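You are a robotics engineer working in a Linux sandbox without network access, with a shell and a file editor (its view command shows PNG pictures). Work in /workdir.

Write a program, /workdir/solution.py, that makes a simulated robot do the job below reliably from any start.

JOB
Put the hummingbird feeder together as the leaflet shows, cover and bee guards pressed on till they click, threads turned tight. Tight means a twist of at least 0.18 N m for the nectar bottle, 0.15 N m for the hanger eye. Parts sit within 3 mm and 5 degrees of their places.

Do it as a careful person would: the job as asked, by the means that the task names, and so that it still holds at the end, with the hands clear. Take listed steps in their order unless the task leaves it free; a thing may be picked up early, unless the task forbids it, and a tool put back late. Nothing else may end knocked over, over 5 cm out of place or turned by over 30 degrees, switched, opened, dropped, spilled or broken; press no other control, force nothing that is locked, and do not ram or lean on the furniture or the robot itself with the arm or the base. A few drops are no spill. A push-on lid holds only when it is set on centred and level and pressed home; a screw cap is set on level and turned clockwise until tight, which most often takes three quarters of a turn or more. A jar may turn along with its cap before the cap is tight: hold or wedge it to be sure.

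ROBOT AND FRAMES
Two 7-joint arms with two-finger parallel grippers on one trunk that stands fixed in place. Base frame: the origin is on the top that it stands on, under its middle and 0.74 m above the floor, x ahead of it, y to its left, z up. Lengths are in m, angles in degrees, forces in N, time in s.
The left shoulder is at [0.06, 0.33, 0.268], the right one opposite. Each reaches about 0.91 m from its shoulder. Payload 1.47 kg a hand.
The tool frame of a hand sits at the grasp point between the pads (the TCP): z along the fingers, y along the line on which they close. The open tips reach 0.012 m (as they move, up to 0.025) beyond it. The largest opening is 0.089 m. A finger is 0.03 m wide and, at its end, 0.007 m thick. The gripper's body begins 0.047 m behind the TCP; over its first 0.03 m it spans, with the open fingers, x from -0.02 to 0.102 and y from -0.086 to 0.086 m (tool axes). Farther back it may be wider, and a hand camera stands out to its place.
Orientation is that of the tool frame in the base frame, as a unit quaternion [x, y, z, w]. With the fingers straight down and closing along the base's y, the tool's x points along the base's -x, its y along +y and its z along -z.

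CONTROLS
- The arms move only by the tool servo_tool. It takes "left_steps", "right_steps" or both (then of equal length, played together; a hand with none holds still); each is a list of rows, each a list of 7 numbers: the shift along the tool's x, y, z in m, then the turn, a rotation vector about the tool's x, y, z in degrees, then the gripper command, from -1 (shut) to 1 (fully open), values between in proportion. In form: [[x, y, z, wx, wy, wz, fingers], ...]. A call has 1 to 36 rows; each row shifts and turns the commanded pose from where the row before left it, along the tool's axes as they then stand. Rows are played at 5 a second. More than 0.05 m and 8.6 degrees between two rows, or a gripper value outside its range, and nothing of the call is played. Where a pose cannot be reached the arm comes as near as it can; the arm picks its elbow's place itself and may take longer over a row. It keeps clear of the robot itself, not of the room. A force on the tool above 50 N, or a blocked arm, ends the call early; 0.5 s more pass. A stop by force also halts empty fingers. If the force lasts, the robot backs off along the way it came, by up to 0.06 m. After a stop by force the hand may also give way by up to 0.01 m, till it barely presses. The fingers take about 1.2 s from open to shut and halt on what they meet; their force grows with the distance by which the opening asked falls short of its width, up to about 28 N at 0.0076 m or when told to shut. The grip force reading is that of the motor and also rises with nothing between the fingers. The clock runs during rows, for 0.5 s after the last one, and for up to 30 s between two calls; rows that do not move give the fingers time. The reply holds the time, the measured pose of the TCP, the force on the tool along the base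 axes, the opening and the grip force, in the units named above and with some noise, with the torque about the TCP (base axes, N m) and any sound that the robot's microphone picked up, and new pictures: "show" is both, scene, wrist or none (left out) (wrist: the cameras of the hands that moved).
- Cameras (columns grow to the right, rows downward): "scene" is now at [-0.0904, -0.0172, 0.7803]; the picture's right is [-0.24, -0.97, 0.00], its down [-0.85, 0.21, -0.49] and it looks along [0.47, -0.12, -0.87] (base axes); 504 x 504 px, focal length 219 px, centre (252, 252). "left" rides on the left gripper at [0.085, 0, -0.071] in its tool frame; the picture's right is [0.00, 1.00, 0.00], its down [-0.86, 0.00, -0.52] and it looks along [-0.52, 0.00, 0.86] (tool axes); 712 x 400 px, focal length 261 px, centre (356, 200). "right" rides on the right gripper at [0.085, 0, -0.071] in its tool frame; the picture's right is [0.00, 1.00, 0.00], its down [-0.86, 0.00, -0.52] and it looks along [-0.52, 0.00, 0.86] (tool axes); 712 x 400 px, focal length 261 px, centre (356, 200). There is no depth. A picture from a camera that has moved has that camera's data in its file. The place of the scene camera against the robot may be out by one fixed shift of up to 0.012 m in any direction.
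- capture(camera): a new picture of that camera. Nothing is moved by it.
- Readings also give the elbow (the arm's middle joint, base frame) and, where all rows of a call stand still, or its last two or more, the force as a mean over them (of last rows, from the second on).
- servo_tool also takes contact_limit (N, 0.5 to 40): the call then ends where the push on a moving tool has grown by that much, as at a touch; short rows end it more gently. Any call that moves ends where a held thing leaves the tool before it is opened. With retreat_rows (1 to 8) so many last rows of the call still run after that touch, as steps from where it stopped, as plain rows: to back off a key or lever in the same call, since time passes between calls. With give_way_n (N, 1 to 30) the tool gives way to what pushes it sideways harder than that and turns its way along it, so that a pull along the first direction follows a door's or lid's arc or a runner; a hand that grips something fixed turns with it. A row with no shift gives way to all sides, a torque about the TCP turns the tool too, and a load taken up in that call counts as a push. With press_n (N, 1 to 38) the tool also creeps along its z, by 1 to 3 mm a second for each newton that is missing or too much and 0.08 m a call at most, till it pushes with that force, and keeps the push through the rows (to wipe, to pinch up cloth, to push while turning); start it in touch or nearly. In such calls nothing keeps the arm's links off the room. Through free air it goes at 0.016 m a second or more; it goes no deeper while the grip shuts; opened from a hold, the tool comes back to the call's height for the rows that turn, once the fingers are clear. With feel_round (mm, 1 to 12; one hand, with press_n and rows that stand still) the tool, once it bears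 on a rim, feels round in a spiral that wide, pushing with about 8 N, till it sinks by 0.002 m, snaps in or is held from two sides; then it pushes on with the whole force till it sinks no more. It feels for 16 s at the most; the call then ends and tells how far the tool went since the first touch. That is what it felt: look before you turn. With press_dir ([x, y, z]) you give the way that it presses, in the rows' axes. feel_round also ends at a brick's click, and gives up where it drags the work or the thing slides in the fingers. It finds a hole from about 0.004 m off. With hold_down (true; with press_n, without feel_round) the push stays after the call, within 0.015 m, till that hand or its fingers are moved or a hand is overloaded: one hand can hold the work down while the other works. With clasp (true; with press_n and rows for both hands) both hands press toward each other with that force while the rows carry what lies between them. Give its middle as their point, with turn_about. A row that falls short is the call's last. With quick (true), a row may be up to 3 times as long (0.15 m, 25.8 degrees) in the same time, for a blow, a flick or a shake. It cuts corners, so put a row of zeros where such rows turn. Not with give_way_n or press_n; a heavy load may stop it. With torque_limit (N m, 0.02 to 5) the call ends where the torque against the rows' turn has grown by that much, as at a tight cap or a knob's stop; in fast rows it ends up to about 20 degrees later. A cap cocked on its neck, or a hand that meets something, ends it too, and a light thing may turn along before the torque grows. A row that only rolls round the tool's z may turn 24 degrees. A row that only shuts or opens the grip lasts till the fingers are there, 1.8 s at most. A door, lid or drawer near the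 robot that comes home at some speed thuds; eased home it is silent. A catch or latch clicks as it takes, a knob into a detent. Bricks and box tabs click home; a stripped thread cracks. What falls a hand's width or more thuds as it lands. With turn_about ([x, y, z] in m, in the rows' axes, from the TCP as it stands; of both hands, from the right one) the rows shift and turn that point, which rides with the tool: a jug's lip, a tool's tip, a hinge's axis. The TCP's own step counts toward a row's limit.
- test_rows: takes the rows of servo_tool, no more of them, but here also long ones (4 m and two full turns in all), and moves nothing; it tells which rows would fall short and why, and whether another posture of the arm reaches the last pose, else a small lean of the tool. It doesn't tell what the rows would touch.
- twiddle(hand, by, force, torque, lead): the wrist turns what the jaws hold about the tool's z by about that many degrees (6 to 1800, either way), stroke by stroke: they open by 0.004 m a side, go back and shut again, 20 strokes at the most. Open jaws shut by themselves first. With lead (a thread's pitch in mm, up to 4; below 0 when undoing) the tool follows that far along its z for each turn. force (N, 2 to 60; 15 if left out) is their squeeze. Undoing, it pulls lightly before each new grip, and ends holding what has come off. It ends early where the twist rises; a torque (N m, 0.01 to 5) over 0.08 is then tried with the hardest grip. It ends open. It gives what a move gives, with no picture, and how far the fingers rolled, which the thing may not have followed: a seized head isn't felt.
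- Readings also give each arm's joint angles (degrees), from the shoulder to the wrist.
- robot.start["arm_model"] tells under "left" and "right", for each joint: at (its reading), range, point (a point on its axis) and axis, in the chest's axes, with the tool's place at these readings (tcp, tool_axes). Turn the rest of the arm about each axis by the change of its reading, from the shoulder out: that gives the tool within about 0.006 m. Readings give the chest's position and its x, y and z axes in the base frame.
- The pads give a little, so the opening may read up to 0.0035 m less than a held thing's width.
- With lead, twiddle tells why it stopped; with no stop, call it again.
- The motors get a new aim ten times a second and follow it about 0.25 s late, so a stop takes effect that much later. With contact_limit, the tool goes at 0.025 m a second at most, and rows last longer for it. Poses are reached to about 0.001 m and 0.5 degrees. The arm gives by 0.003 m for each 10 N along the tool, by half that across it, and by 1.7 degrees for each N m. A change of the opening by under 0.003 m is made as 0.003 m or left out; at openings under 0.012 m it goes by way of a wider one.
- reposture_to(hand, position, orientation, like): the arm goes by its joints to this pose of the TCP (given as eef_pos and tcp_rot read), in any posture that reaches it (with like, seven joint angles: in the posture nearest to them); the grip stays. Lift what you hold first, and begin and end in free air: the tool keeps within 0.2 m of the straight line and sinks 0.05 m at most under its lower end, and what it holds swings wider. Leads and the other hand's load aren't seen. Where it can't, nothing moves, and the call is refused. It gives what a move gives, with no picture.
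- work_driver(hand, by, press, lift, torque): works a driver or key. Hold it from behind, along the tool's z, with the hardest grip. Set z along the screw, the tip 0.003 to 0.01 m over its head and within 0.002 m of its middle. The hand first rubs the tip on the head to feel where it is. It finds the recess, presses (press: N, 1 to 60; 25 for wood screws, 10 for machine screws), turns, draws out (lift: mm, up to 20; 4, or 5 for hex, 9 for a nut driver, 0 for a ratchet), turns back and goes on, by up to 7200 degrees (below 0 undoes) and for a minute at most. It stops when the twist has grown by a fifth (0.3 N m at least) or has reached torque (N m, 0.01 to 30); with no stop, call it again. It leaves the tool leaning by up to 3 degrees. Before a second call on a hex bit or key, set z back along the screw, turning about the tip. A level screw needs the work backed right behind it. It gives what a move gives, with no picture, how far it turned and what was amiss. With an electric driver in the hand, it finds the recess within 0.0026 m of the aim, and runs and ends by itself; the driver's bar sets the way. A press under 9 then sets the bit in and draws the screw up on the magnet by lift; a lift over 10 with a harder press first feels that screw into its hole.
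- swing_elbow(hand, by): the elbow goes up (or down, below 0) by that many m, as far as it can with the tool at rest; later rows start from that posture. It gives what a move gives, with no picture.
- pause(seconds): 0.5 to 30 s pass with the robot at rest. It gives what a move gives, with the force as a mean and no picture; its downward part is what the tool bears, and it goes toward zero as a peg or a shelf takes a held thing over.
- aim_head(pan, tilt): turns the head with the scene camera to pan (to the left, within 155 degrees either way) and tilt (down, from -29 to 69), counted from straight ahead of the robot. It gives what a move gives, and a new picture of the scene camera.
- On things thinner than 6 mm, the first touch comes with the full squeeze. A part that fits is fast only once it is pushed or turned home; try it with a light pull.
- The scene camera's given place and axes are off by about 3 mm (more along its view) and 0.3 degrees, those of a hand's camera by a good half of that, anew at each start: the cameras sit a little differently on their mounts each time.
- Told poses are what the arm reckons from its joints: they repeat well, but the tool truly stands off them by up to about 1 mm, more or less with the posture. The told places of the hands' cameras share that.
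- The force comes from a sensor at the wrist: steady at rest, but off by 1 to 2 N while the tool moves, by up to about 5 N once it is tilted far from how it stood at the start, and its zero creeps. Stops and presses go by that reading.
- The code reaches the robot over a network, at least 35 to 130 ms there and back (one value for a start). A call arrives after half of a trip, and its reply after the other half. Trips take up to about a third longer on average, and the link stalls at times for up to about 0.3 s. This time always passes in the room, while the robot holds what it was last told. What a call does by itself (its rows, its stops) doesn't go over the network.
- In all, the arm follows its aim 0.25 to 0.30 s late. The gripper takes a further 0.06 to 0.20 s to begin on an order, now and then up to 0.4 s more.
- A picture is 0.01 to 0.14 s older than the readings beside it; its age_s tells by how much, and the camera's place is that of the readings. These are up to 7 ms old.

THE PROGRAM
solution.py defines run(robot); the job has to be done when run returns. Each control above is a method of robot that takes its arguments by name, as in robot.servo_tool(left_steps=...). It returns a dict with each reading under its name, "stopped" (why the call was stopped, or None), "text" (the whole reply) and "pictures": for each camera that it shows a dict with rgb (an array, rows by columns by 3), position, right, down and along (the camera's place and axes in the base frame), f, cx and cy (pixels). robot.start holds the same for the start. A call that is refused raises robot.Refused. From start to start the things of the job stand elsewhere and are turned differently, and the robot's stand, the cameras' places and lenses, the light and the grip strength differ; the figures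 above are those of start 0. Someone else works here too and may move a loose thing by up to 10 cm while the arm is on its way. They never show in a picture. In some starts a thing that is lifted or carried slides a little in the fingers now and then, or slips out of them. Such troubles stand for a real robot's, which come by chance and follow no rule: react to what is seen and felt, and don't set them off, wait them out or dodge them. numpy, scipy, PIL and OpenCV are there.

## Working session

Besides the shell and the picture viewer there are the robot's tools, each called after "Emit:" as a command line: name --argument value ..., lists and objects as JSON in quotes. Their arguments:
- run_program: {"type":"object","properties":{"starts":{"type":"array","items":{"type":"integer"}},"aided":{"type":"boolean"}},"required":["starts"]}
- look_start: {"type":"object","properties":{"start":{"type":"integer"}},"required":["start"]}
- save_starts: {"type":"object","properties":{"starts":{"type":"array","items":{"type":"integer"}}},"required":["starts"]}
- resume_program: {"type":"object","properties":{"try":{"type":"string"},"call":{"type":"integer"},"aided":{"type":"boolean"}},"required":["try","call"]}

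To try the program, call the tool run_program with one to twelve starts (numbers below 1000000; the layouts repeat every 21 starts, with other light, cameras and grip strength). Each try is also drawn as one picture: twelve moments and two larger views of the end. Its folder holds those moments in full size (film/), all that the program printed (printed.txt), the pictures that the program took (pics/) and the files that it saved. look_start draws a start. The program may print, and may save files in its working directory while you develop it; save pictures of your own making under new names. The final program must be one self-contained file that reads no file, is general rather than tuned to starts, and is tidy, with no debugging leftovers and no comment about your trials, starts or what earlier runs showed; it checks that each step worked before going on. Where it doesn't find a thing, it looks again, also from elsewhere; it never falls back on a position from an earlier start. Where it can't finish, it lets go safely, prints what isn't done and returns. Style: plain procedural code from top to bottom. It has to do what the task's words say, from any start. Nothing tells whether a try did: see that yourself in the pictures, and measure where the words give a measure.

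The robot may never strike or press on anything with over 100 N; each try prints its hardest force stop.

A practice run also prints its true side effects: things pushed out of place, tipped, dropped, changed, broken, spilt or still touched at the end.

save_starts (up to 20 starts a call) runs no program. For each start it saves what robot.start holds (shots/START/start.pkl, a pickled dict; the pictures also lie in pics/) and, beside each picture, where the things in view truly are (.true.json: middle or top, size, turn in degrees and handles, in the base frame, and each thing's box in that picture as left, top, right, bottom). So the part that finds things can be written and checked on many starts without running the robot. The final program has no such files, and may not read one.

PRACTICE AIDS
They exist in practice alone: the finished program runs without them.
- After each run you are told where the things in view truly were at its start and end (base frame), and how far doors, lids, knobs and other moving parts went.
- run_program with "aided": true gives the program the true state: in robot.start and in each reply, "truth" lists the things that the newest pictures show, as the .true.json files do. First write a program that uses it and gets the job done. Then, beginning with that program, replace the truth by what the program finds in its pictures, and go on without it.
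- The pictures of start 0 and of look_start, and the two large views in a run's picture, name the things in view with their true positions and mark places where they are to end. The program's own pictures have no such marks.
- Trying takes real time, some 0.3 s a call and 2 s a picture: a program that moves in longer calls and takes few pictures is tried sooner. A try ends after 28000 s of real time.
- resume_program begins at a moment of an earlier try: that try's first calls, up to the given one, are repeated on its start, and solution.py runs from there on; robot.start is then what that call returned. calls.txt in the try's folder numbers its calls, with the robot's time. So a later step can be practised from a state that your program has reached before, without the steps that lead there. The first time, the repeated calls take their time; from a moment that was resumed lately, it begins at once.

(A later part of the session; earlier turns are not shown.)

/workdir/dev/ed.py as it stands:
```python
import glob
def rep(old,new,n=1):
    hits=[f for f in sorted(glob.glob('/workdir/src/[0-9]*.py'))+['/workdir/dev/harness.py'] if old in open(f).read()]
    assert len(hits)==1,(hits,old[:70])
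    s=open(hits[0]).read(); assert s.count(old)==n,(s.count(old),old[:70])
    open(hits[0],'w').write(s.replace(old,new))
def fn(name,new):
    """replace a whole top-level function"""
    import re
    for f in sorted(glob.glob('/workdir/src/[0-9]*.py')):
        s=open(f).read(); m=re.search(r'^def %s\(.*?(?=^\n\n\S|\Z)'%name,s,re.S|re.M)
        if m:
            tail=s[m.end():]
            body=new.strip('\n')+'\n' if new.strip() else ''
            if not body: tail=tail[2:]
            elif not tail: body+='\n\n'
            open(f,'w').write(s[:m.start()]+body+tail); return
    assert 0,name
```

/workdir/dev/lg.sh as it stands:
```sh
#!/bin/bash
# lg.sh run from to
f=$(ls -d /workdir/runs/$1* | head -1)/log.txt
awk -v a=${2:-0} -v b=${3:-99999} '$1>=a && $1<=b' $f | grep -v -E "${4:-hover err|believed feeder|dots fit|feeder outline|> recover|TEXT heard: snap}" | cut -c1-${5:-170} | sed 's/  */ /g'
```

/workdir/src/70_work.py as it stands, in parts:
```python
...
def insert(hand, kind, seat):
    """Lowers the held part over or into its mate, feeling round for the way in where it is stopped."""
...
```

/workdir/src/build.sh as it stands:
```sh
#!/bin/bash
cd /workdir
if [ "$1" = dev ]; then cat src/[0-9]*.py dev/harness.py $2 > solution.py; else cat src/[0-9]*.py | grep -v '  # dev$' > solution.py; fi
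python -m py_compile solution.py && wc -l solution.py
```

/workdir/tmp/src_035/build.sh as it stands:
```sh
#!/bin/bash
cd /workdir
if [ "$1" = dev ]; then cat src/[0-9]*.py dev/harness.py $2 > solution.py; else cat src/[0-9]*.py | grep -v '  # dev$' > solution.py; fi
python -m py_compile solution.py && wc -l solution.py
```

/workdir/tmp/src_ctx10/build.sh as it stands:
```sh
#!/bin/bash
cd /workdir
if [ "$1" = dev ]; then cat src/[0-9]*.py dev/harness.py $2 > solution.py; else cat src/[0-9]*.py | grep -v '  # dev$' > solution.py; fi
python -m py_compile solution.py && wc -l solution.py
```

```bash
cd /workdir; cat src/70_work.py
```

```text
# ---------------------------------------------------------------- picking up and setting down

def replace(thing, T):
    """Puts a measured pose in the list of things."""
    exact = SimpleNamespace(kind=thing.kind, pose=T, trust=EXACT, misses=thing.misses)
    forget(thing)
    enter(exact)
    return exact


def examine(view, thing):
    """A thing as a close picture shows it, at its place or near there; one that has fallen askew is dragged flat."""
    def apart(T):
        return flat_distance(middle_of(kind, T), middle_of(kind, thing.pose))

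    kind = thing.kind
    if kind == 'basin' and S.mounted:
        if feeder := examine_feeder(view, 'guard'):
            return feeder
        raise Setback('the feeder cannot be made out')
    near = sorted((new.pose for new in view.sightings if new.kind == kind and apart(new.pose) < 0.13), key=apart)[:1]
    fits = [measure(view, kind, T, 0.006) for T in [thing.pose] + near]
    S.log('examine', kind, [(T[:2, 3] / MM, fit, shows(view, kind, T)) for T, fit in fits])  # dev
    fits = [(T, fit) for T, fit in fits if fit > 0.25 and shows(view, kind, T) > 0.3]
    if fits:
        return replace(thing, max(fits, key=lambda found: found[1] - 3 * apart(found[0]))[0])
    thing.misses += 1
    if kind in S.falls and S.setbacks > 1 and shows(view, kind, thing.pose) > 0.5:
        drag(thing)
    if thing.misses > 1 or not near or apart(near[0]) > 0.03:
        forget(thing)
    raise Setback(f'the {kind} is not where it was')


def look_closer(thing):
    """Measures a thing that has only been seen from afar; gives whether that was done."""
    if thing.trust < EXACT:
        target, plans = middle_of(thing.kind, thing.pose), []
        for hand, yaw, lean, distance in product(HANDS, np.arange(0, 360, 30), (0, 30, 60), (0.22, 0.34)):
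            stop = look_pose(tool_axes(yaw * DEG, lean * DEG), target, distance, 0.15)
            plans.append(plan_visit(hand, [stop], hand_shape(WIDE_OPEN)))
            if plans[-1]:
                plans[-1].cost += lean / 30 + 5 * distance
        for plan in sorted(filter(None, plans), key=preference)[:1]:
            set_fingers(plan.hand, WIDE_OPEN)
            travel(plan.hand, plan.postures)
            return examine(look(plan.hand), thing) is not None
        forget(thing)
        return True
    return False


def pick_up(thing, plan):
    hand, kind, grip = plan.hand, thing.kind, plan.stops[2]
    set_fingers(hand, WIDE_OPEN)
    travel(hand, plan.postures)
    for looks_left in (3, 2, 1, 0):
        before, thing = thing, examine(look(hand), thing)
        if thing.pose[:3, 2] @ before.pose[:3, 2] < 0.5:
            raise Setback(f'the {kind} lies otherwise than it seemed')
        expected = shifted(grip, middle_of(kind, thing.pose) - middle_of(kind, before.pose))
        grips = sorted((option.tool for option in grip_options(kind, thing.pose, [plan.lean])),
                       key=lambda T: np.abs((T - expected) * [1, 1, 1, 5]).sum())
        here = next(filter(None, (plan_pick(hand, thing, T, joints(hand)) for T in grips[:3])), None)
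        if here is None:
            raise Setback(f'the {kind} needs another grip')
        if not make_room(hand, here.postures):
            raise Blocked(f'no room for the {hand} arm')
        _, looking, over, grip, lifted = here.stops
        if is_at(hand, looking, 0.012, 20 * DEG) or not looks_left:
            break
        go(hand, looking)
    load = load_for(hand, thing, grip)
    thing.misses += 1
    go(hand, over, width=load.opened, rest=1)
    blocked = move(hand, grip, step=0.004, contact_limit=5)
    if blocked and tool(hand)[2, 3] > grip[2, 3] + 0.002:
        thing.trust = 0
        raise Setback(f'the fingers came down on something at the {kind}')
    set_fingers(hand, 0)
    S.check('gripped', thing)  # dev
    if abs(opening(hand) - load.width) > min(0.0035, 0.5 * load.width):
        missed, thing.trust = opening(hand), 0
        set_fingers(hand, load.opened)
        raise Setback(f'the grip on the {kind} is {missed / MM:.0f} mm wide')
    S.held = load_for(hand, thing, tool(hand))
    S.held.width = opening(hand)
    forget(thing)
    drop_surplus()
    go(hand, shifted(S.aim[hand], 0.012 * UP), step=0.006)
    go(hand, lifted, step=0.025)
    if handle_of(kind)[0] in ('ring', 'basin'):
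        examine_load(look(hand))


def examine_load(view):
    """Notes how the held part sits in the fingers; one that has slid has to be gripped anew."""
    load = S.held
    S.check('load', load)  # dev
    if load.kind in ('ring', 'basin'):
        found, fit = measure_hanging(view, load)
        if fit > 0.3:
            load.pose = found if found[:3, 2] @ load.gripped[:3, 2] < np.cos(4.5 * DEG) else load.gripped
    elif load.kind in SLIDE_MARKS and has_slid(view, load):
        raise Setback(f'the {load.kind} slid in the fingers')
    if load.kind == 'cover':
        profile = port_profile(view, view.tool @ load.pose)
        load.pose = turned_to_peak(load.pose, profile, 1) if profile.max() > 1.5 else load.pose


def release():
    load, S.held = S.held, None
    set_fingers(load.hand, load.opened)


def lower_and_release(end):
    """Lowers the held part until the table takes it, at about this pose of the tool, and lifts the hand away."""
    hand = S.held.hand
    if not move(hand, shifted(end, 0.004 * UP), step=0.002, contact_limit=3):
        move(hand, shifted(end, -0.012 * UP), step=0.001, contact_limit=3)
    release()
    move(hand, shifted(S.aim[hand], 0.12 * UP), step=0.025)


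def set_down(takers, ways_up):
    """Sets the held part on a free place of the table, in the first of some stances that can be managed."""
    load, hand = S.held, S.held.hand
    for _ in range(3):
        plans = (plan_setting_down(load, hands, [], way_up) for way_up in ways_up for hands in (takers, []))
        plan = next(filter(None, plans), None)
        if plan is None:
            break
        travel(hand, plan.postures)
        look(hand)
        if room_round(middle_of(load.kind, plan.place)[None], [])[0] > footprint(load.kind, stance(plan.place)):
            go(hand, shifted(plan.stops[1], 0.025 * UP), step=0.01, contact_limit=8)
            lower_and_release(plan.stops[1])
            enter(SimpleNamespace(kind=load.kind, pose=plan.place, trust=2000, misses=0))
            S.feeder_yaw = yaw_of(plan.place[:3, 0]) if load.kind == 'basin' else S.feeder_yaw
            return
    raise Setback(f'no place to set the {load.kind} down')


def drag(thing):
    """Sets the shut fingers on a part and draws it off its edge, off what it leans on or out of a corner.

    Gives whether there was a way to."""
    top, plans = middle_of(thing.kind, thing.pose) * [1, 1, 2], []
    ways = circle(max(RADIUS[thing.kind] + 0.015, 0.06))
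    across_edge = np.abs(ways @ thing.pose[:3, 2]) * 9 * (thing.kind == 'flower')
    way = ways[np.argmax(room_at(top * [1, 1, 0] + ways, [thing]) + across_edge + S.random.normal(0, 0.003, len(ways)))]
    for hand, yaw, lean in product(HANDS, np.arange(0, 360, 20) * DEG, np.array([0, 25, 50, -25]) * DEG):
        axes = tool_axes(yaw, lean)
        start = pose(top - axes @ [-np.sign(lean) * PAD_HALF, 0, tip_reach(0)], axes)
        stops = [shifted(start, 0.07 * UP), start, shifted(start, way), shifted(start, way + 0.1 * UP)]
        if plan := plan_visit(hand, stops, hand_shape(0), [thing]):
            plan.cost += abs(lean)
            plans.append(plan)
    for plan in sorted(plans, key=preference)[:1]:
        hand, down = plan.hand, -plan.stops[1][2, :3]
        travel(hand, plan.postures)
        set_fingers(hand, 0)
        forget(thing)
        S.shifts += 1
        move(hand, shifted(plan.stops[1], (0.002 - top[2]) * UP), step=0.003, contact_limit=3)
        move(hand, shifted(S.aim[hand], way), step=0.003, press_n=4, press_dir=down.tolist())
        move(hand, shifted(S.aim[hand], 0.1 * UP), step=0.01)
        set_fingers(hand, WIDE_OPEN)
        look(hand)
    return bool(plans)


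def shake(hand):
    """Tips the held feeder to all sides, low over the table, so that whatever has fallen on it slides off."""
    level = shifted(S.aim[hand], -0.03 * UP)
    for yaw in np.array([0, 180, 60, 240, 120, 300]) * DEG:
        tipped = pose(level[:3, 3], Rotation.from_rotvec(55 * DEG * heading(yaw)).as_matrix() @ level[:3, :3])
        plan = plan_visit(hand, [S.aim[hand], level, tipped], shape_now(hand), start=joints(hand))
        if plan and make_room(hand, plan.postures):
            go(hand, level)
            go(hand, tipped, rest=3)
            go(hand, level)
    go(hand, shifted(level, 0.03 * UP))


def move_feeder():
    """Lifts the feeder off what lies at its ring, shakes it and sets it down elsewhere; gives whether it could."""
    feeder = find('basin')
    old_place = flat_distance(S.cells, feeder.pose[:3, 3]) < 0.11
    S.seen &= ~old_place
    plan = plan_moving(feeder, HANDS, np.inf) if handle_of('basin')[1] else None
    if plan:
        pick_up(feeder, plan)
        S.falls = {kind: feeder.pose[:3, 3] for kind in S.falls}
        S.seen &= ~old_place
        S.shifts += 1
        shake(plan.hand)
        set_down(HANDS, [1])
    return plan is not None


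def shift(thing, takers, limit=np.inf):
    """Stands a thing up or brings it to where one of the takers can grip it from above; gives whether it could."""
    if thing.kind == 'flower' and not stance(thing.pose):
        return drag(thing)
    if thing.kind == 'basin' and S.mounted:
        return move_feeder()
    plan = plan_moving(thing, takers, limit)
    if plan:
        pick_up(thing, plan)
        S.shifts += 1
        set_down(takers, [plan.way_up])
    return plan is not None


def clear_round(thing):
    """Takes away one of the things that crowd a thing; if that has been done before, chance has a share."""
    def apart(other):
        return flat_distance(middle_of(other.kind, other.pose), middle_of(thing.kind, thing.pose)) - RADIUS[other.kind]

    def rank(other):
        merit = -0.03 if other.kind == 'basin' and S.mounted else HEIGHT[other.kind] * (stance(other.pose) > 0)
        return apart(other) - merit + 0.1 * S.shifts * S.random.random()

    for other in sorted([other for other in S.things if other is not thing and apart(other) < 0.2], key=rank)[:4]:
        if shift(other, HANDS) or look_closer(other):
            return
    S.shifts += 1
    raise Setback(f'the {thing.kind} is out of reach')


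def uncover():
    """Stands the bottle up if it lies on the table, where it may hide or hem in a small part."""
    for bottle in known('bottle')[:1]:
        if not stance(bottle.pose):
            shift(bottle, HANDS)


def fetch(kind, ports):
    """Gets a part into a hand that can mount it, gripped from above; one in a tight place is first brought out."""
    def mountable(plan):
        return any(any(mounting_plans(plan.load, feeder, port, [thing])) for port in ports)

    for _ in range(7):
        if kind in S.falls and not known(kind) and not search(kind):
            move_feeder()
        feeder, thing = find('basin'), find(kind)
        takers = serving_costs(kind, feeder, ports, [thing])
        if not takers:
            clear_round(feeder)
            continue
        plans = sorted(pick_plans(thing, takers, [0]), key=preference) if stance(thing.pose) > 0 else []
        direct = next(filter(mountable, plans[:10]), None)
        effort = burden(direct) - takers[direct.hand] if direct else np.inf
        if effort > 2 and shift(thing, takers, min(effort - 0.6, 4 + S.shifts)):
            continue
        if effort < 4 + S.shifts:
            pick_up(thing, direct)
            return
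        thing.misses += 1
        if find(kind) is not thing or look_closer(thing):
            continue
        if not ((kind in S.falls or S.setbacks > 2) and S.random.random() < 0.7 and drag(thing)):
            clear_round(thing)
    raise Setback(f'the {kind} cannot be gripped from above')


# ---------------------------------------------------------------- mounting

FEEL_OFFSETS = np.vstack([np.zeros(3), circle(1, 0, 6)[[0, 3, 1, 4, 2, 5]], circle(1.9, 0, 10)])
FEEL_STEP = {'ring': 2.5, 'cover': 2, 'flower': 1.1, 'guard': 1.1, 'bottle': 1.3, 'moat': 1.1, 'eye': 1.5}
LAST_WAY = {'ring': 0.008, 'cover': 0.006, 'flower': 0, 'guard': 0.003, 'bottle': 0.009, 'moat': 0, 'eye': 0.004}
CLICK_FORCE = {'cover': (28, 29, 37), 'guard': (20, 28)}


def turned_to_match(view, T):
    """Of the five ways in which the feeder may be turned, the one in which the picture shows the parts on its ports."""
    turns = [T @ upright([0, 0, 0], k * FIFTH) for k in range(5)]
    scores = [sum(shows(view, kind, turned @ place) for kind, place in S.mounted if kind in ('flower', 'guard'))
              for turned in turns]
    return turns[np.argmax(np.array(scores) + [0.45, 0, 0, 0, 0])]


def examine_feeder(view, kind, port=None):
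    """The feeder as a close picture shows it, or None."""
    feeder = find('basin')
    for T in [feeder.pose] + [new.pose for new in view.sightings if new.kind == 'basin']:
        T = measure_feeder(view, upright(T[:3, 3], S.feeder_yaw), kind, port)
        if T is not None:
            T = turned_to_match(view, T) if kind in ('flower', 'guard') else T
            S.feeder_yaw = yaw_of(T[:3, 0])
            for other in known('basin'):
                forget(other)
            S.check('feeder', T)  # dev
            return replace(feeder, T)
    feeder.misses, feeder.trust = feeder.misses + 1, 0
    return None


def bring_to_feeder():
    """Carries the held part to the feeder and measures its place there; gives the feeder and the part's seat."""
    load, hand = S.held, S.held.hand
    for _ in range(4):
        before = find('basin')
        before.pose = upright(before.pose[:3, 3], S.feeder_yaw)
        plans = [plan for port in free_ports(load.kind) for plan in mounting_plans(load, before, port)]
        if not plans:
            raise Setback(f'the {load.kind} cannot be mounted with this grip')
        plan = min(plans, key=preference)
        travel(hand, plan.postures)
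        view = look(hand)
        examine_load(view)
        feeder = examine_feeder(view, load.kind, plan.port)
        if feeder is None:
            look('scene', yaw_of(before.pose[:3, 3]) / DEG * 0.8)
            continue
        if not S.mounted and S.setbacks < 3 and not workable(feeder):
            raise Setback('the basin stands in an awkward place')
        change = feeder.pose @ np.linalg.inv(before.pose)
        if flat_distance(feeder.pose[:3, 3], before.pose[:3, 3]) < 0.012 and abs(yaw_of(change[:3, 0])) < 8 * DEG:
            return feeder, change @ plan.seat
    raise Setback('the feeder cannot be made out')


def underside(hand):
    """The height of the held part's underside."""
    return (tool(hand) @ S.held.pose)[2, 3]


def insert(hand, kind, seat):
    """Lowers the held part over or into its mate, feeling round for the way in where it is stopped."""
    end, entry = seat @ np.linalg.inv(S.held.pose), ENTRY[kind] - SEAT[kind]
    over = shifted(end, (entry + 0.025) * UP)
    go(hand, raised(S.aim[hand], over[2, 3]))
    go(hand, raised(over, S.aim[hand][2, 3] - 0.03), step=0.025)
    for offset in FEEL_OFFSETS * FEEL_STEP[kind] * MM:
        T = shifted(end, end[:3, :3] @ offset * [1, 1, 0])
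        move(hand, shifted(T, (entry + 0.0025) * UP), step=0.004, rest=1, contact_limit=4)
        S.check('hover', seat)  # dev
        if move(hand, shifted(T, (entry - 0.006) * UP), step=0.0006, contact_limit=2.5):
            S.log('touch at', underside(hand) / MM)  # dev
            press(hand, 5, 5)
            S.log('pressed to', underside(hand) / MM)  # dev
        if underside(hand) < ENTRY[kind] - 0.0045:
            return
        press(hand, 1, 2)
        move(hand, shifted(S.aim[hand], 0.004 * UP), step=0.004)
    raise Setback(f'the {kind} does not go on')


def lower_home(hand, kind):
    """Lets a part that has gone in slide down as far as it goes lightly; gives whether that is where it should."""
    left = underside(hand) - SEAT[kind]
    if not move(hand, shifted(S.aim[hand], -(left + 0.002) * UP), step=0.001, contact_limit=3) or left > 0.002:
        press(hand, 4, 4)
    if underside(hand) > SEAT[kind] + LAST_WAY[kind] + 0.003:
        press(hand, 12, 5)
    S.log('home at', underside(hand) / MM)  # dev
    return -0.008 < underside(hand) - SEAT[kind] < LAST_WAY[kind] + 0.003


def click_home(hand, kind, clicks):
    for force in CLICK_FORCE[kind]:
        if S.clicks == clicks:
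            press(hand, force, 7)
            S.log('click?', force, S.clicks - clicks, underside(hand) / MM, S.reading[hand + '_wrist_force'])  # dev
    return S.clicks > clicks


def wrench(hand):
    return np.r_[S.reading[hand + '_wrist_force'], S.reading[hand + '_ft_torque']]


def roll(hand, angle, **options):
    return move(hand, S.aim[hand] @ upright([0, 0, 0], angle * DEG), **options)


def bear_down(hand, force, idle, turn=0):
    """Presses down, turning by some degrees, and yields to the side: a push askew would lever the cover off."""
    aside = 0.25 * MM * (wrench(hand) - idle)[:3] * [1, 1, 0]
    move(hand, shifted(S.aim[hand], aside) @ upright([0, 0, 0], turn * DEG), rest=3, press_n=force)
    S.log('bear', force, wrench(hand) - idle, underside(hand) / MM)  # dev
    return (wrench(hand) - idle)[5]


def tighten(hand, kind, idle):
    """Turns on by small steps under a firm push; gives whether the twist has come well above the one asked for."""
    reached = 0
    for force in (4, 8, 12, 15):
        bear_down(hand, force, idle)
    for force in (17,) * 7 + (20, 22, 24, 24, 24):
        reached = max(reached, bear_down(hand, force, idle, 3))
        if reached > 1.5 * TIGHT[kind]:
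            break
    return reached > 1.15 * TIGHT[kind]


def screw_tight(hand, kind, idle):
    """Turns the held part down its thread in half turns, pressing so that the feeder does not turn along."""
    load, start, travel_left = S.held, tool(hand), underside(hand) - SEAT[kind]
    for stroke in range(14):
        stopped = any(roll(hand, 90, turn=12 * DEG, press_n=7, torque_limit=0.08) for _ in range(2))
        S.log('stroke', stopped, underside(hand) / MM, wrench(hand) - idle)  # dev
        cocked = stopped and stroke == 0
        if stopped and not cocked and tighten(hand, kind, idle):
            return True
        press(hand, 1, 2)
        place = np.r_[tool(hand)[:2, 3], start[2, 3] - min((stroke + 1) * PITCH[kind] / 2, travel_left)]
        if not cocked:
            release()
        turned = wrapped(yaw_of(start[:3, :3].T @ S.aim[hand][:3, 0]) / DEG - 90, 360) + 90
        for _ in range(2):
            roll(hand, -turned / 2, turn=22 * DEG)
        if cocked:
            raise Setback(f'the {kind} is cocked on its thread')
        S.aim[hand] = tool(hand)
        move(hand, pose(place, start[:3, :3]))
        set_fingers(hand, 0)
        S.held = load
        check_hold(hand)
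    return False


def put_on():
    """Mounts the held part, lets go of it and checks in a picture that it is in its place."""
    hand, kind = S.held.hand, S.held.kind
    feeder, seat = bring_to_feeder()
    clicks, idle = S.clicks, wrench(hand)
    insert(hand, kind, seat)
    home = lower_home(hand, kind) or S.clicks > clicks
    if home and kind in CLICK_FORCE:
        home = click_home(hand, kind, clicks)
    if home and kind in TIGHT and not screw_tight(hand, kind, idle):
        S.faults.append(f'tightening the {kind}')
    press(hand, 1, 4)
    if not home:
        if kind in TIGHT:
            roll(hand, -40)
        move(hand, shifted(S.aim[hand], 0.05 * UP), step=0.005)
        raise Setback(f'the {kind} did not go home')
    release()
    move(hand, shifted(S.aim[hand], 0.06 * UP), step=0.02)
    S.mounted.append((kind, np.linalg.inv(feeder.pose) @ seat))
    S.check('mounted', kind)  # dev
    if kind == 'ring':
        S.feeder_yaw = yaw_of(seat[:3, 0])
    shown = shows(look(hand), kind, seat)
    S.log('shows', kind, shown)  # dev
    if shown < (0.2 if kind == 'ring' else 0.5):
        S.mounted.pop()
        raise Setback(f'the {kind} is not in its place')


# ---------------------------------------------------------------- the job

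def recover():
    """After a setback: lifts the hands clear, puts down what is held and looks at what is under the hand."""
    for hand in HANDS:
        rise_clear(hand)
        ease_off(hand)
    if S.held is not None:
        set_down([S.held.hand], [1, S.held.way_up] if S.held.pose[2, 2] < -0.2 else [S.held.way_up])
    else:
        set_fingers(S.last_hand, WIDE_OPEN)
        look(S.last_hand)


def persist(step, tries):
    """Does a step, beginning it again after each setback; gives whether it was done."""
    S.setbacks, S.shifts, S.dead_ends = 0, 0, []
    while S.setbacks < tries:
        try:
            if S.setbacks:
                recover()
            step()
            return True
        except Exception as trouble:
            print(f'Setback: {trouble}.')
            isinstance(trouble, Setback) or S.log('EXCEPTION', traceback.format_exc())  # dev
            S.setbacks += 1
            if isinstance(trouble, Blocked):
                S.dead_ends.append(S.goal)
    return False


def place_basin():
    """Brings the basin to where every step can be done on it, unless it stands there already."""
    basin = find('basin')
    if not workable(basin):
        shift(basin, HANDS)


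def mount(kind):
    S.site = find('basin').pose[:3, 3]
    if not S.mounted:
        place_basin()
    if S.setbacks > 2 and kind in ('flower', 'guard', 'eye'):
        uncover()
    fetch(kind, free_ports(kind))
    put_on()


def let_go():
    """Leaves both hands empty and well clear of the work."""
    if S.held is not None:
        persist(recover, 3)
    if S.held is not None:
        hand = S.held.hand
        lowest = carried(tool(hand) @ S.held.pose, np.vstack(SOLIDS[S.held.kind]))[:, 2].min()
        persist(lambda: lower_and_release(shifted(tool(hand), -lowest * UP)), 1)
    for hand in HANDS:
        rise_clear(hand, 0.05)


def run(robot):
    vars(S).update(
        robot=robot, reading=robot.start, random=np.random.default_rng(0), clicks=0, shifts=0, setbacks=0,
        things=[], mounted=[], faults=[], dead_ends=[], falls={}, held=None, site=np.zeros(3), feeder_yaw=0.0,
        last_hand='right', goal=('right', np.zeros(7)), fingers=dict.fromkeys(HANDS, 1.0),
        upright={hand: upright_postures(hand) for hand in HANDS}, leaflet=None,
        table=np.array([[1, 0, 0.3], [0, 1, 0.25], [-1, 0, 0.15], [0, -1, 0.25]]),
        table_colour=dict.fromkeys(CAMERAS, np.full(3, 120.)),
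        mount=dict.fromkeys(HANDS, CAMERA_MOUNT), mountings={hand: [] for hand in HANDS})
    S.aim = {hand: tool(hand) for hand in HANDS}
    if persist(survey, 1):
        for kind in ORDER:
            if not persist(lambda: mount(kind), 15):
                break
        let_go()
    left_over = S.faults + ORDER[len(S.mounted):]
    print('Not done: ' + ', '.join(left_over) if left_over else 'The feeder is assembled.')
```

```bash
cd /workdir; src/build.sh dev; cd dev; timeout 570 python fake.py 2 6 21:29 2>&1 | tail -30
```

```text
2463 solution.py
2 ok n=15 t=756 cpu=51 high=0.27 shifts=5 search=0  
6 ok n=15 t=768 cpu=68 high=0.31 shifts=5 search=0  
21 ok n=15 t=735 cpu=43 high=0.29 shifts=4 search=0  
22 ok n=15 t=1471 cpu=214 high=0.63 shifts=22 search=0  {'no free way for the right arm': 4, 'the eye cannot be gripped from above': 2}
23 ok n=15 t=749 cpu=55 high=0.28 shifts=4 search=0 {'leaflet': -0.003} 
24 ok n=15 t=865 cpu=71 high=0.37 shifts=5 search=0  {'the flower needs another grip': 1}
25 ok n=15 t=697 cpu=33 high=0.34 shifts=3 search=0 {'fixed': -0.001} 
26 ok n=15 t=663 cpu=21 high=0.30 shifts=3 search=0  
27 ok n=15 t=842 cpu=39 high=0.36 shifts=5 search=0  
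28 ok n=15 t=817 cpu=40 high=0.30 shifts=5 search=0  
```

```bash
cd /workdir; cat dev/res.py; cat tmp/res.txt tmp/res_n.txt tmp/res_max.txt; ls runs | tail -30; cat src/[0-9]*.py | grep -v '  # dev$' | awk 'length>120 {print FILENAME": "FNR": "length": "$0}'
```

```text
# dev: go on from a moment of an earlier try, with that try's state (resume at the call of a picture)
import glob as _g
_survey=survey
def _state(robot):
    for f in sorted(_g.glob('/workdir/runs/*/calls.pkl'))[::-1]:
        if os.path.basename(os.path.dirname(f)) not in open('/workdir/tmp/res.txt').read().split(): continue
        C=pickle.load(open(f,'rb'))
        if any(abs(c[2]['t']-robot.start['t'])<0.35 and np.allclose(c[2]['right_eef_pos'],robot.start['right_eef_pos'],atol=0.003) and np.allclose(c[2]['left_eef_pos'],robot.start['left_eef_pos'],atol=0.003) for c in C):
            sn=[x for x in pickle.load(open(f.replace('calls','snap'),'rb')) if x['n']>0 and x['reading']['t']<robot.start['t']+0.35]
            return sn[-1]['state']
def survey():
    st=_state(S.robot); st.pop('aim'); vars(S).update(st)
    S.cells=level_grid(np.zeros(3),1.2,0.025).reshape(-1,3); S.cells=S.cells[inside_table(S.cells)>0.01]
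    _log('RESUMED',len(S.mounted)); _SKIP[0]=len(S.mounted)
_SKIP=[0]; _mount=mount
def mount(kind):
    if _SKIP[0]: _SKIP[0]-=1; return
    if _LEFT[0]<=0: return
    _mount(kind); _LEFT[0]-=1
_LEFT=[int(open('/workdir/tmp/res_n.txt').read())]
_recover=recover
def recover():
    if S.setbacks>int(open('/workdir/tmp/res_max.txt').read()): S.setbacks=99; raise Setback('enough')
    _recover()
044_start186 047_start194 047_start197 047_start191 043_start170
1
5
043_start176
044_start177
044_start178
044_start179
044_start180
044_start181
044_start182
044_start183
044_start184
044_start185
044_start186
044_start187
044_start188
045_start178
046_start185
047_start189
047_start190
047_start191
047_start192
047_start193
047_start194
047_start195
047_start196
047_start197
047_start198
048_start186
049_start194
050_start197
051_start186
052_start197
-: 1303: 122:     """The part by which a thing is gripped, and how much higher than on the table: the feeder's is what is fast on it."""
```

```bash
cd /workdir; grep -n -A8 'def handle_of' src/*.py; python - <<'E'
import sys; sys.path.insert(0,'dev')
from ed import *
rep('''"""The part by which a thing is gripped, and how much higher than on the table: the feeder's is what is fast on it."""''','''"""The part by which a thing is gripped, and how much higher than on the table; for the feeder, its top one."""''')
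E
src/build.sh dev dev/res.py; dev/lg.sh 047_start194 1 60 'zzz' 200 | head -80
```

```text
src/55_grips.py:23:def handle_of(kind):
src/55_grips.py-24-    """The part by which a thing is gripped, and how much higher than on the table: the feeder's is what is fast on it."""
src/55_grips.py-25-    fast = [(name, HANDLE_RISE[name]) for name, _ in S.mounted if name in HANDLE_RISE]
src/55_grips.py-26-    return fast[-1] if kind == 'basin' and fast else (kind, 0)
src/55_grips.py-27-
src/55_grips.py-28-
src/55_grips.py-29-def grip_numbers(kind, T):
src/55_grips.py-30-    handle, rise = handle_of(kind)
src/55_grips.py-31-    return np.array((GRIPS if stance(T) else LYING_GRIPS)[handle]) * MM + [0, 0, rise, rise]
2488 solution.py
 13.9 c10 p6 > follow left 1 [28.,-14.5,0.,91.6,0.,102.9,-130.]
 17.2 c13 p7 > follow left 1 [28.,-14.5,0.,91.6,0.,102.9,-20.]
 21.9 c17 p8 > follow left 1 [28.,-14.5,0.,91.6,0.,102.9,90.]
 26.5 c21 p9 > follow right 1 [14.,-30.5,0.,104.3,0.,106.1,-130.]
 29.1 c24 p10 > follow right 1 [14.,-30.5,0.,104.3,0.,106.1,-20.]
 32.9 c27 p11 > follow right 1 [14.,-30.5,0.,104.3,0.,106.1,90.]
 38.6 c32 p13 > mount ring ========= ((ri 51 -34) (fl 59 -21) (fl 69 -20) (fl 69 -39) (co 30 3) (bo 42 -8) (ba 56 -5) (gu 25 15) (gu 31 23) (gu 40 6) (gu 47 8) (fl 79 -34) (gu 21 22) (mo 79 -49) (ey 
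 38.6 c32 p13 > pick_up ring [0.51,-0.34] right lean 0 cost 0.208 [11.3,1.7,-12.5,126.8,0.5,51.6,52.5]
 48.1 c33 p13 > follow right 1 [11.3,1.7,-12.5,126.8,0.5,51.6,52.5]
 51.7 c37 p14 examine ring (([508.3,-334.3] 1 0.565) ([508.3,-334.3] 1 0.565))
 57.6 c40 p14 gripped ring w 7.1 tcp [578.3,-279.6,27.] F 28.2
```

```bash
cd /workdir; sed -i 's/for the feeder, its top one\./for the feeder, a fast one./' src/55_grips.py; sed -i 's/"""The part by which a thing is gripped, and how much higher than on the table; for the feeder, a fast one."""/"""The part by which a thing is gripped (the feeder by its last fast one) and how much higher than on the table."""/' src/55_grips.py; awk 'length>120' src/55_grips.py; src/build.sh dev dev/res.py; grep -n 'DROP\|drop\|> mount\|Setback' runs/047_start194/log.txt | cut -c1-150 | head -20;  grep -n 'DROP\|drop\|> mount' runs/047_start191/log.txt | cut -c1-110 | tail -8; ls -d runs/0* | wc -l; du -sh runs; df -h /workdir | tail -1
```

```text
2488 solution.py
7:  38.6 c32 p13 > mount ring ========= ((ri 51 -34) (fl 59 -21) (fl 69 -20) (fl 69 -39) (co 30 3) (bo 42 -8) (ba 56 -5) (gu 25 15) (gu 31 23) (gu 40 
21:  87.7 c58 p17 > mount cover ========= 
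34: 111.4 c75 p19 > mount cover ========= 
68: 265.8 c225 p82 > mount cover ========= 
81: 308.7 c262 p97 > mount cover ========= 
121: 498.9 c440 p159 > mount cover ========= 
131: 526.8 c458 p166 > mount cover ========= 
141: 554.1 c478 p173 > mount cover ========= 
149: 566.6 c488 p176 > mount cover ========= 
156: 573.2 c496 p179 > mount cover ========= 
163: 583.5 c505 p182 > mount cover ========= 
172: 607.5 c522 p189 > mount cover ========= 
179: 616.8 c530 p191 > mount cover ========= 
411:1087.0 c718 p94 > mount bottle ========= 
419:1094.7 c721 p95 > mount bottle ========= 
427:1112.0 c732 p97 > mount bottle ========= 
435:1129.6 c742 p99 > mount bottle ========= 
442:1144.3 c750 p101 > mount bottle ========= 
450:1158.5 c760 p103 > mount bottle ========= 
458:1173.0 c768 p105 > mount bottle ========= 
475:1211.7 c788 p108 > mount bottle ========= 
180
5.8G	runs
/dev/vda        252G  7.9G   74G  10% /
```

Emit:
resume_program --try "047_start194" --call 75 --aided true

```text
start 194: the program ran to its end; ended at 259 s after 97 calls; force stops 0; side effects: none; picture: runs/053_start194/film.png
truly, at the start (base frame, m): feeder basin middle [0.56, -0.054, 0.017], turned -71.0 degrees; perch ring middle [0.508, -0.335, 0.006], turned 142.0 degrees; feeder flower middle [0.802, -0.264, 0.004], turned -55.0 degrees; feeder flower middle [0.787, -0.344, 0.004], turned -92.0 degrees; feeder flower middle [0.688, -0.388, 0.004], turned 16.0 degrees; feeder flower middle [0.584, -0.215, 0.004], turned 49.0 degrees; feeder flower middle [0.681, -0.203, 0.004], turned 102.0 degrees; ant moat middle [0.783, -0.488, 0.007], turned 17.0 degrees; feeder cover middle [0.3, 0.027, 0.018], turned 140.0 degrees; bee guard middle [0.467, 0.084, 0.007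], turned -89.0 degrees; bee guard middle [0.254, 0.152, 0.007], turned 21.0 degrees; bee guard middle [0.403, 0.063, 0.007], turned 138.0 degrees; bee guard middle [0.306, 0.233, 0.007], turned 16.0 degrees; nectar bottle middle [0.373, -0.139, 0.026], turned 49.0 degrees; hanger eye middle [0.232, -0.153, 0.011], turned 93.0 degrees; leaflet middle [0.295, -0.525, 0.133], turned 148.0 degrees
truly, at the end (base frame, m): feeder basin middle [0.559, -0.053, 0.017], turned -70.0 degrees; perch ring middle [0.56, -0.053, 0.014], turned 176.0 degrees; feeder flower middle [0.802, -0.264, 0.004], turned -55.0 degrees; feeder flower middle [0.584, -0.215, 0.004], turned 49.0 degrees; feeder flower middle [0.681, -0.203, 0.004], turned 102.0 degrees; feeder cover middle [0.559, -0.053, 0.041], turned 103.0 degrees; bee guard middle [0.467, 0.084, 0.007], turned -89.0 degrees; bee guard middle [0.254, 0.152, 0.007], turned 21.0 degrees; bee guard middle [0.403, 0.063, 0.007], turned 138.0 degrees; bee guard middle [0.306, 0.233, 0.007], turned 16.0 degrees; bee guard middle [0.208, 0.221, 0.007], turned -135.0 degrees; nectar bottle middle [0.314, -0.095, 0.026], turned 135.0 degrees; hanger eye middle [0.232, -0.153, 0.011], turned 93.0 degrees; leaflet middle [0.295, -0.525, 0.133], turned 148.0 degrees
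Setback: the cover is not where it was.
Setback: the cover is not where it was.
Setback: the cover is not where it was.
Setback: the cover is not where it was.
Setback: the cover is not where it was.
Not done: flower, flower, flower, flower, flower, guard, guard, guard, guard, guard, bottle, moat, eye
t 258.6 calls 97 pics 22 cpu 11
```

```bash
cd /workdir; dev/lg.sh 053_start194 0 400 'follow' 200 | head -80
```

```text
 111.5 c0 p0 RESUMED 1
 111.5 c0 p0 > mount cover ========= 
 111.5 c0 p0 > search cover
 111.5 c1 p0 NEW basin [561.,-54.,17.] tilt 0
 111.5 c1 p0 NEW flower [802.,-264.,4.] tilt 0
 111.5 c1 p0 NEW flower [787.,-344.,4.] tilt 0
 111.5 c1 p0 NEW flower [688.,-388.,4.] tilt 0
 111.5 c1 p0 NEW flower [584.,-215.,4.] tilt 0
 111.5 c1 p0 NEW flower [681.,-203.,4.] tilt 0
 111.5 c1 p0 NEW moat [783.,-488.,7.] tilt 0
 111.5 c1 p0 NEW cover [407.,-65.,45.] tilt 26
 111.5 c1 p0 NEW guard [467.,84.,7.] tilt 0
 111.5 c1 p0 NEW guard [254.,152.,7.] tilt 0
 111.5 c1 p0 NEW guard [403.,63.,7.] tilt 0
 111.5 c1 p0 NEW guard [306.,233.,7.] tilt 0
 111.5 c1 p0 NEW guard [208.,221.,7.] tilt 0
 111.5 c1 p0 NEW bottle [362.,-129.,26.] tilt 90
 111.5 c1 p0 NEW eye [232.,-153.,11.] tilt 90
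 124.6 c8 p3 NEW leaflet [295.,-525.,133.] tilt 0
 127.3 c9 p5 > shift cover 4
 127.3 c9 p5 > look_closer cover [0.4,-0.08]
 133.4 c14 p6 examine cover (([402.7,-84.9] 0.0125 1) ([394.7,-89.2] 0.00625 1))
 133.4 c14 p6 SETBACK the cover is not where it was
 133.4 c14 p6 > recover
 135.5 c17 p7 > mount cover ========= 
 135.5 c17 p7 > pick_up cover [0.4,-0.09] left lean 0 cost 0.021 [49.9,16.6,2.2,106.5,-0.8,56.9,106.5]
 138.6 c21 p8 examine cover (([398.3,-95.1] 0.15 0.997) ([395.9,-86.9] 0.00625 0.997))
 138.6 c21 p8 SETBACK the cover is not where it was
 138.6 c21 p8 > recover
 140.7 c24 p9 > mount cover ========= 
 140.7 c24 p9 > pick_up cover [0.4,-0.09] left lean 0 cost 0.022 [53.5,16.9,-2.2,106.1,0.7,57.,141.]
 144.2 c28 p10 examine cover (([396.8,-81.6] 0.138 0.994))
 144.2 c28 p10 > drag cover [0.4,-0.09] 1
 163.2 c36 p10 NEW cover [352.,-23.,43.] tilt 24
 163.2 c36 p10 NEW bottle [330.,-105.,26.] tilt 90
 163.2 c36 p11 SETBACK the cover is not where it was
 163.2 c36 p11 > recover
 165.2 c39 p12 > mount cover ========= 
 165.2 c39 p12 > pick_up cover [0.35,-0.05] left lean 0 cost 0.0523 [60.4,4.7,-7.5,122.4,0.8,53.,34.5]
 170.0 c43 p13 examine cover (([349.5,-43.9] 0.0375 0.904))
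 170.0 c43 p13 > drag cover [0.35,-0.05] 1
 189.6 c51 p13 NEW cover [303.,13.,38.] tilt 19
 189.6 c51 p13 NEW bottle [314.,-93.,26.] tilt 90
 189.6 c51 p14 SETBACK the cover is not where it was
 189.6 c51 p14 > recover
 191.6 c54 p15 > mount cover ========= 
 191.6 c54 p15 > search cover
 192.9 c55 p16 > pick_up cover [0.32,0.01] left lean 0 cost 0.0244 [54.,-6.9,-3.3,135.6,-0.5,51.3,-39.]
 196.3 c59 p17 examine cover (([313.5,12.5] 0.0375 0.977))
 196.3 c59 p17 > drag cover [0.32,0.01] 1
 216.5 c67 p17 NEW cover [268.,23.,18.] tilt 0
 216.5 c67 p18 SETBACK the cover is not where it was
 216.5 c67 p18 > recover
 218.6 c70 p19 > mount cover ========= 
 218.6 c70 p19 > pick_up cover [0.27,0.02] left lean 0 cost 0.0178 [56.8,-13.9,-1.7,142.5,-0.5,51.3,-106.5]
 221.9 c74 p20 examine cover (([268.2,22.8] 1 0.972) ([268.2,22.8] 1 0.972))
 228.1 c77 p20 gripped cover w 48.8 tcp [268.2,22.3,47.8] F 27.8
 230.3 c79 p20 > put_on cover left
 235.3 c83 p21 true-believed load (tool axes) [-0.18,0.43,0.2] tilt 0
 235.3 c83 p21 slide cover -0.5 0.437 0.437
 235.3 c83 p21 feeder outline [560.8,-54.] 0.919
 235.3 c83 p21 true-believed feeder [0.22,-0.01] cover [-38.8,140.] -1
 241.6 c86 p21 hover err [-0.11,-0.23]
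 248.7 c89 p21 home at 23.6
 250.7 c90 p21 click? 28 0 14.9 (-3.7 4.2 21.6)
 250.7 c91 p21 TEXT heard: snap
 252.7 c91 p21 click? 29 1 12.9 (-5.4 4.6 29.3)
 257.4 c96 p22 shows cover 0.969
 258.6 c97 p22 END cpu 11.1
```

View /workdir/runs/053_start194/film.png

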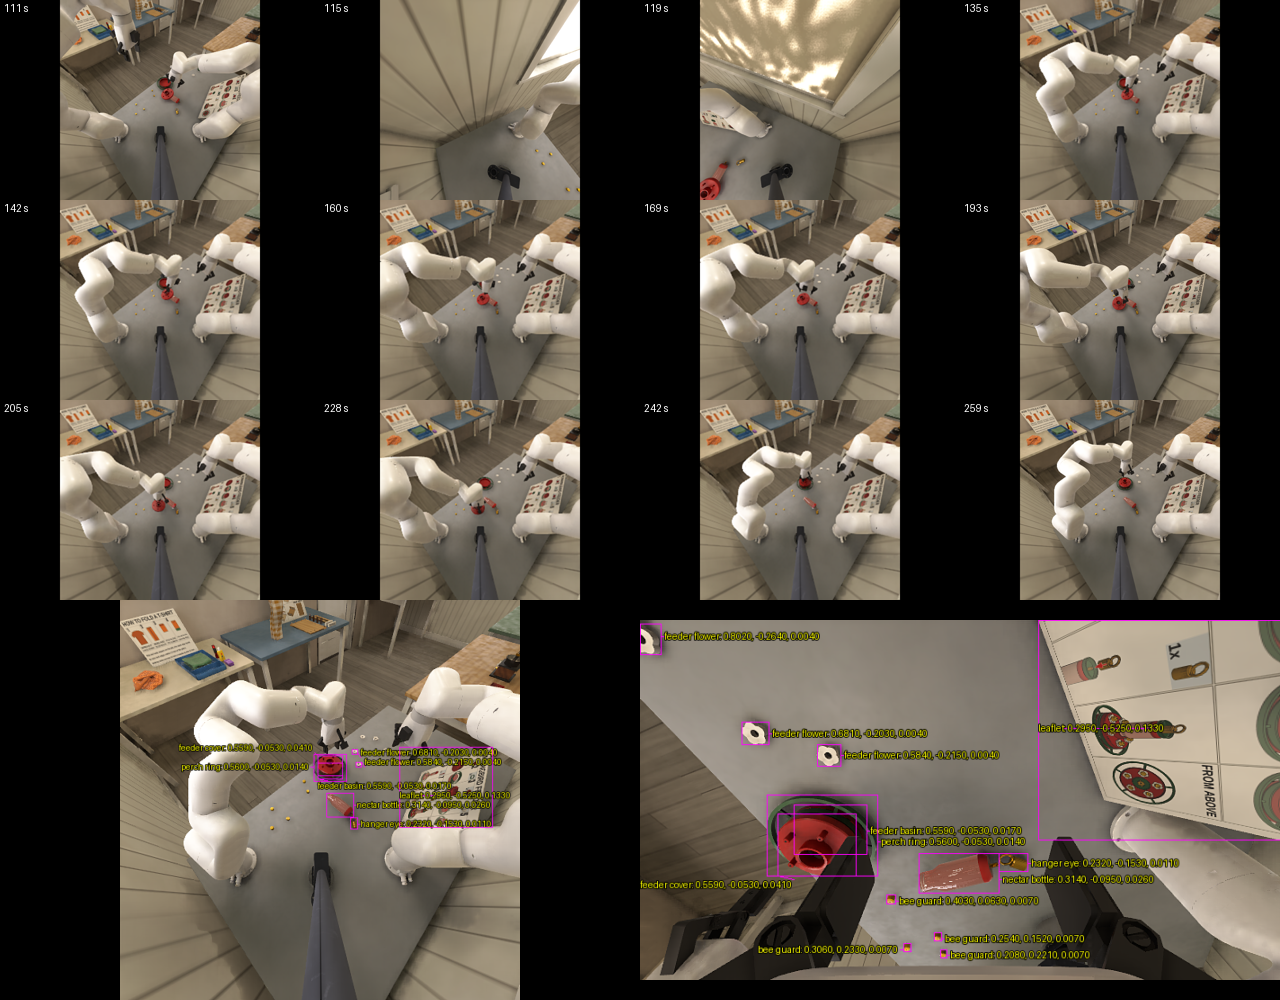

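Emit:
resume_program --try "047_start191" --call 643 --aided true

```text
start 191: the program ran to its end; ended at 959 s after 0 calls; force stops 0; side effects: none; picture: runs/054_start191/film.png
truly, at the start (base frame, m): feeder basin middle [0.349, 0.042, 0.017], turned -158.0 degrees; perch ring middle [0.642, 0.122, 0.006], turned 170.0 degrees; feeder flower middle [0.739, 0.353, 0.004], turned -77.0 degrees; feeder flower middle [0.801, 0.056, 0.004], turned 178.0 degrees; feeder flower middle [0.647, 0.286, 0.004], turned 136.0 degrees; feeder flower middle [0.505, 0.213, 0.004], turned -12.0 degrees; feeder flower middle [0.322, 0.251, 0.004], turned 14.0 degrees; ant moat middle [0.876, 0.193, 0.007], turned -107.0 degrees; feeder cover middle [0.131, 0.168, 0.018], turned -95.0 degrees; bee guard middle [0.51, 0.278, 0.007], turned -34.0 degrees; bee guard middle [0.385, 0.238, 0.007], turned -28.0 degrees; bee guard middle [0.376, 0.157, 0.007], turned 72.0 degrees; nectar bottle middle [0.24, 0.249, 0.026], turned 93.0 degrees; leaflet middle [0.698, -0.158, 0.133], turned -175.0 degrees
truly, at the end (base frame, m): feeder basin middle [0.352, 0.04, 0.017], turned -162.0 degrees; perch ring middle [0.353, 0.039, 0.014], turned 169.0 degrees; feeder flower middle [0.333, 0.081, 0.042], turned -155.0 degrees; feeder flower middle [0.34, -0.071, 0.004], turned -81.0 degrees; feeder flower middle [0.307, 0.035, 0.042], turned -12.0 degrees; feeder flower middle [0.392, 0.018, 0.042], turned 62.0 degrees; ant moat middle [0.876, 0.193, 0.007], turned -107.0 degrees; feeder cover middle [0.352, 0.04, 0.041], turned -119.0 degrees; bee guard middle [0.511, 0.278, 0.007], turned -47.0 degrees; bee guard middle [0.391, 0.03, 0.053],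 turned 180.0 degrees; bee guard middle [0.307, 0.034, 0.053], turned 93.0 degrees; nectar bottle middle [0.178, 0.3, 0.026], turned 153.0 degrees; hanger eye middle [0.194, 0.386, 0.011], turned -95.0 degrees; leaflet middle [0.698, -0.158, 0.133], turned -175.0 degrees
Setback: 'NoneType' object has no attribute 'pop'.
Not done: ring, cover, flower, flower, flower, flower, flower, guard, guard, guard, guard, guard, bottle, moat, eye
t 958.6 calls 0 pics 0 cpu 0
```

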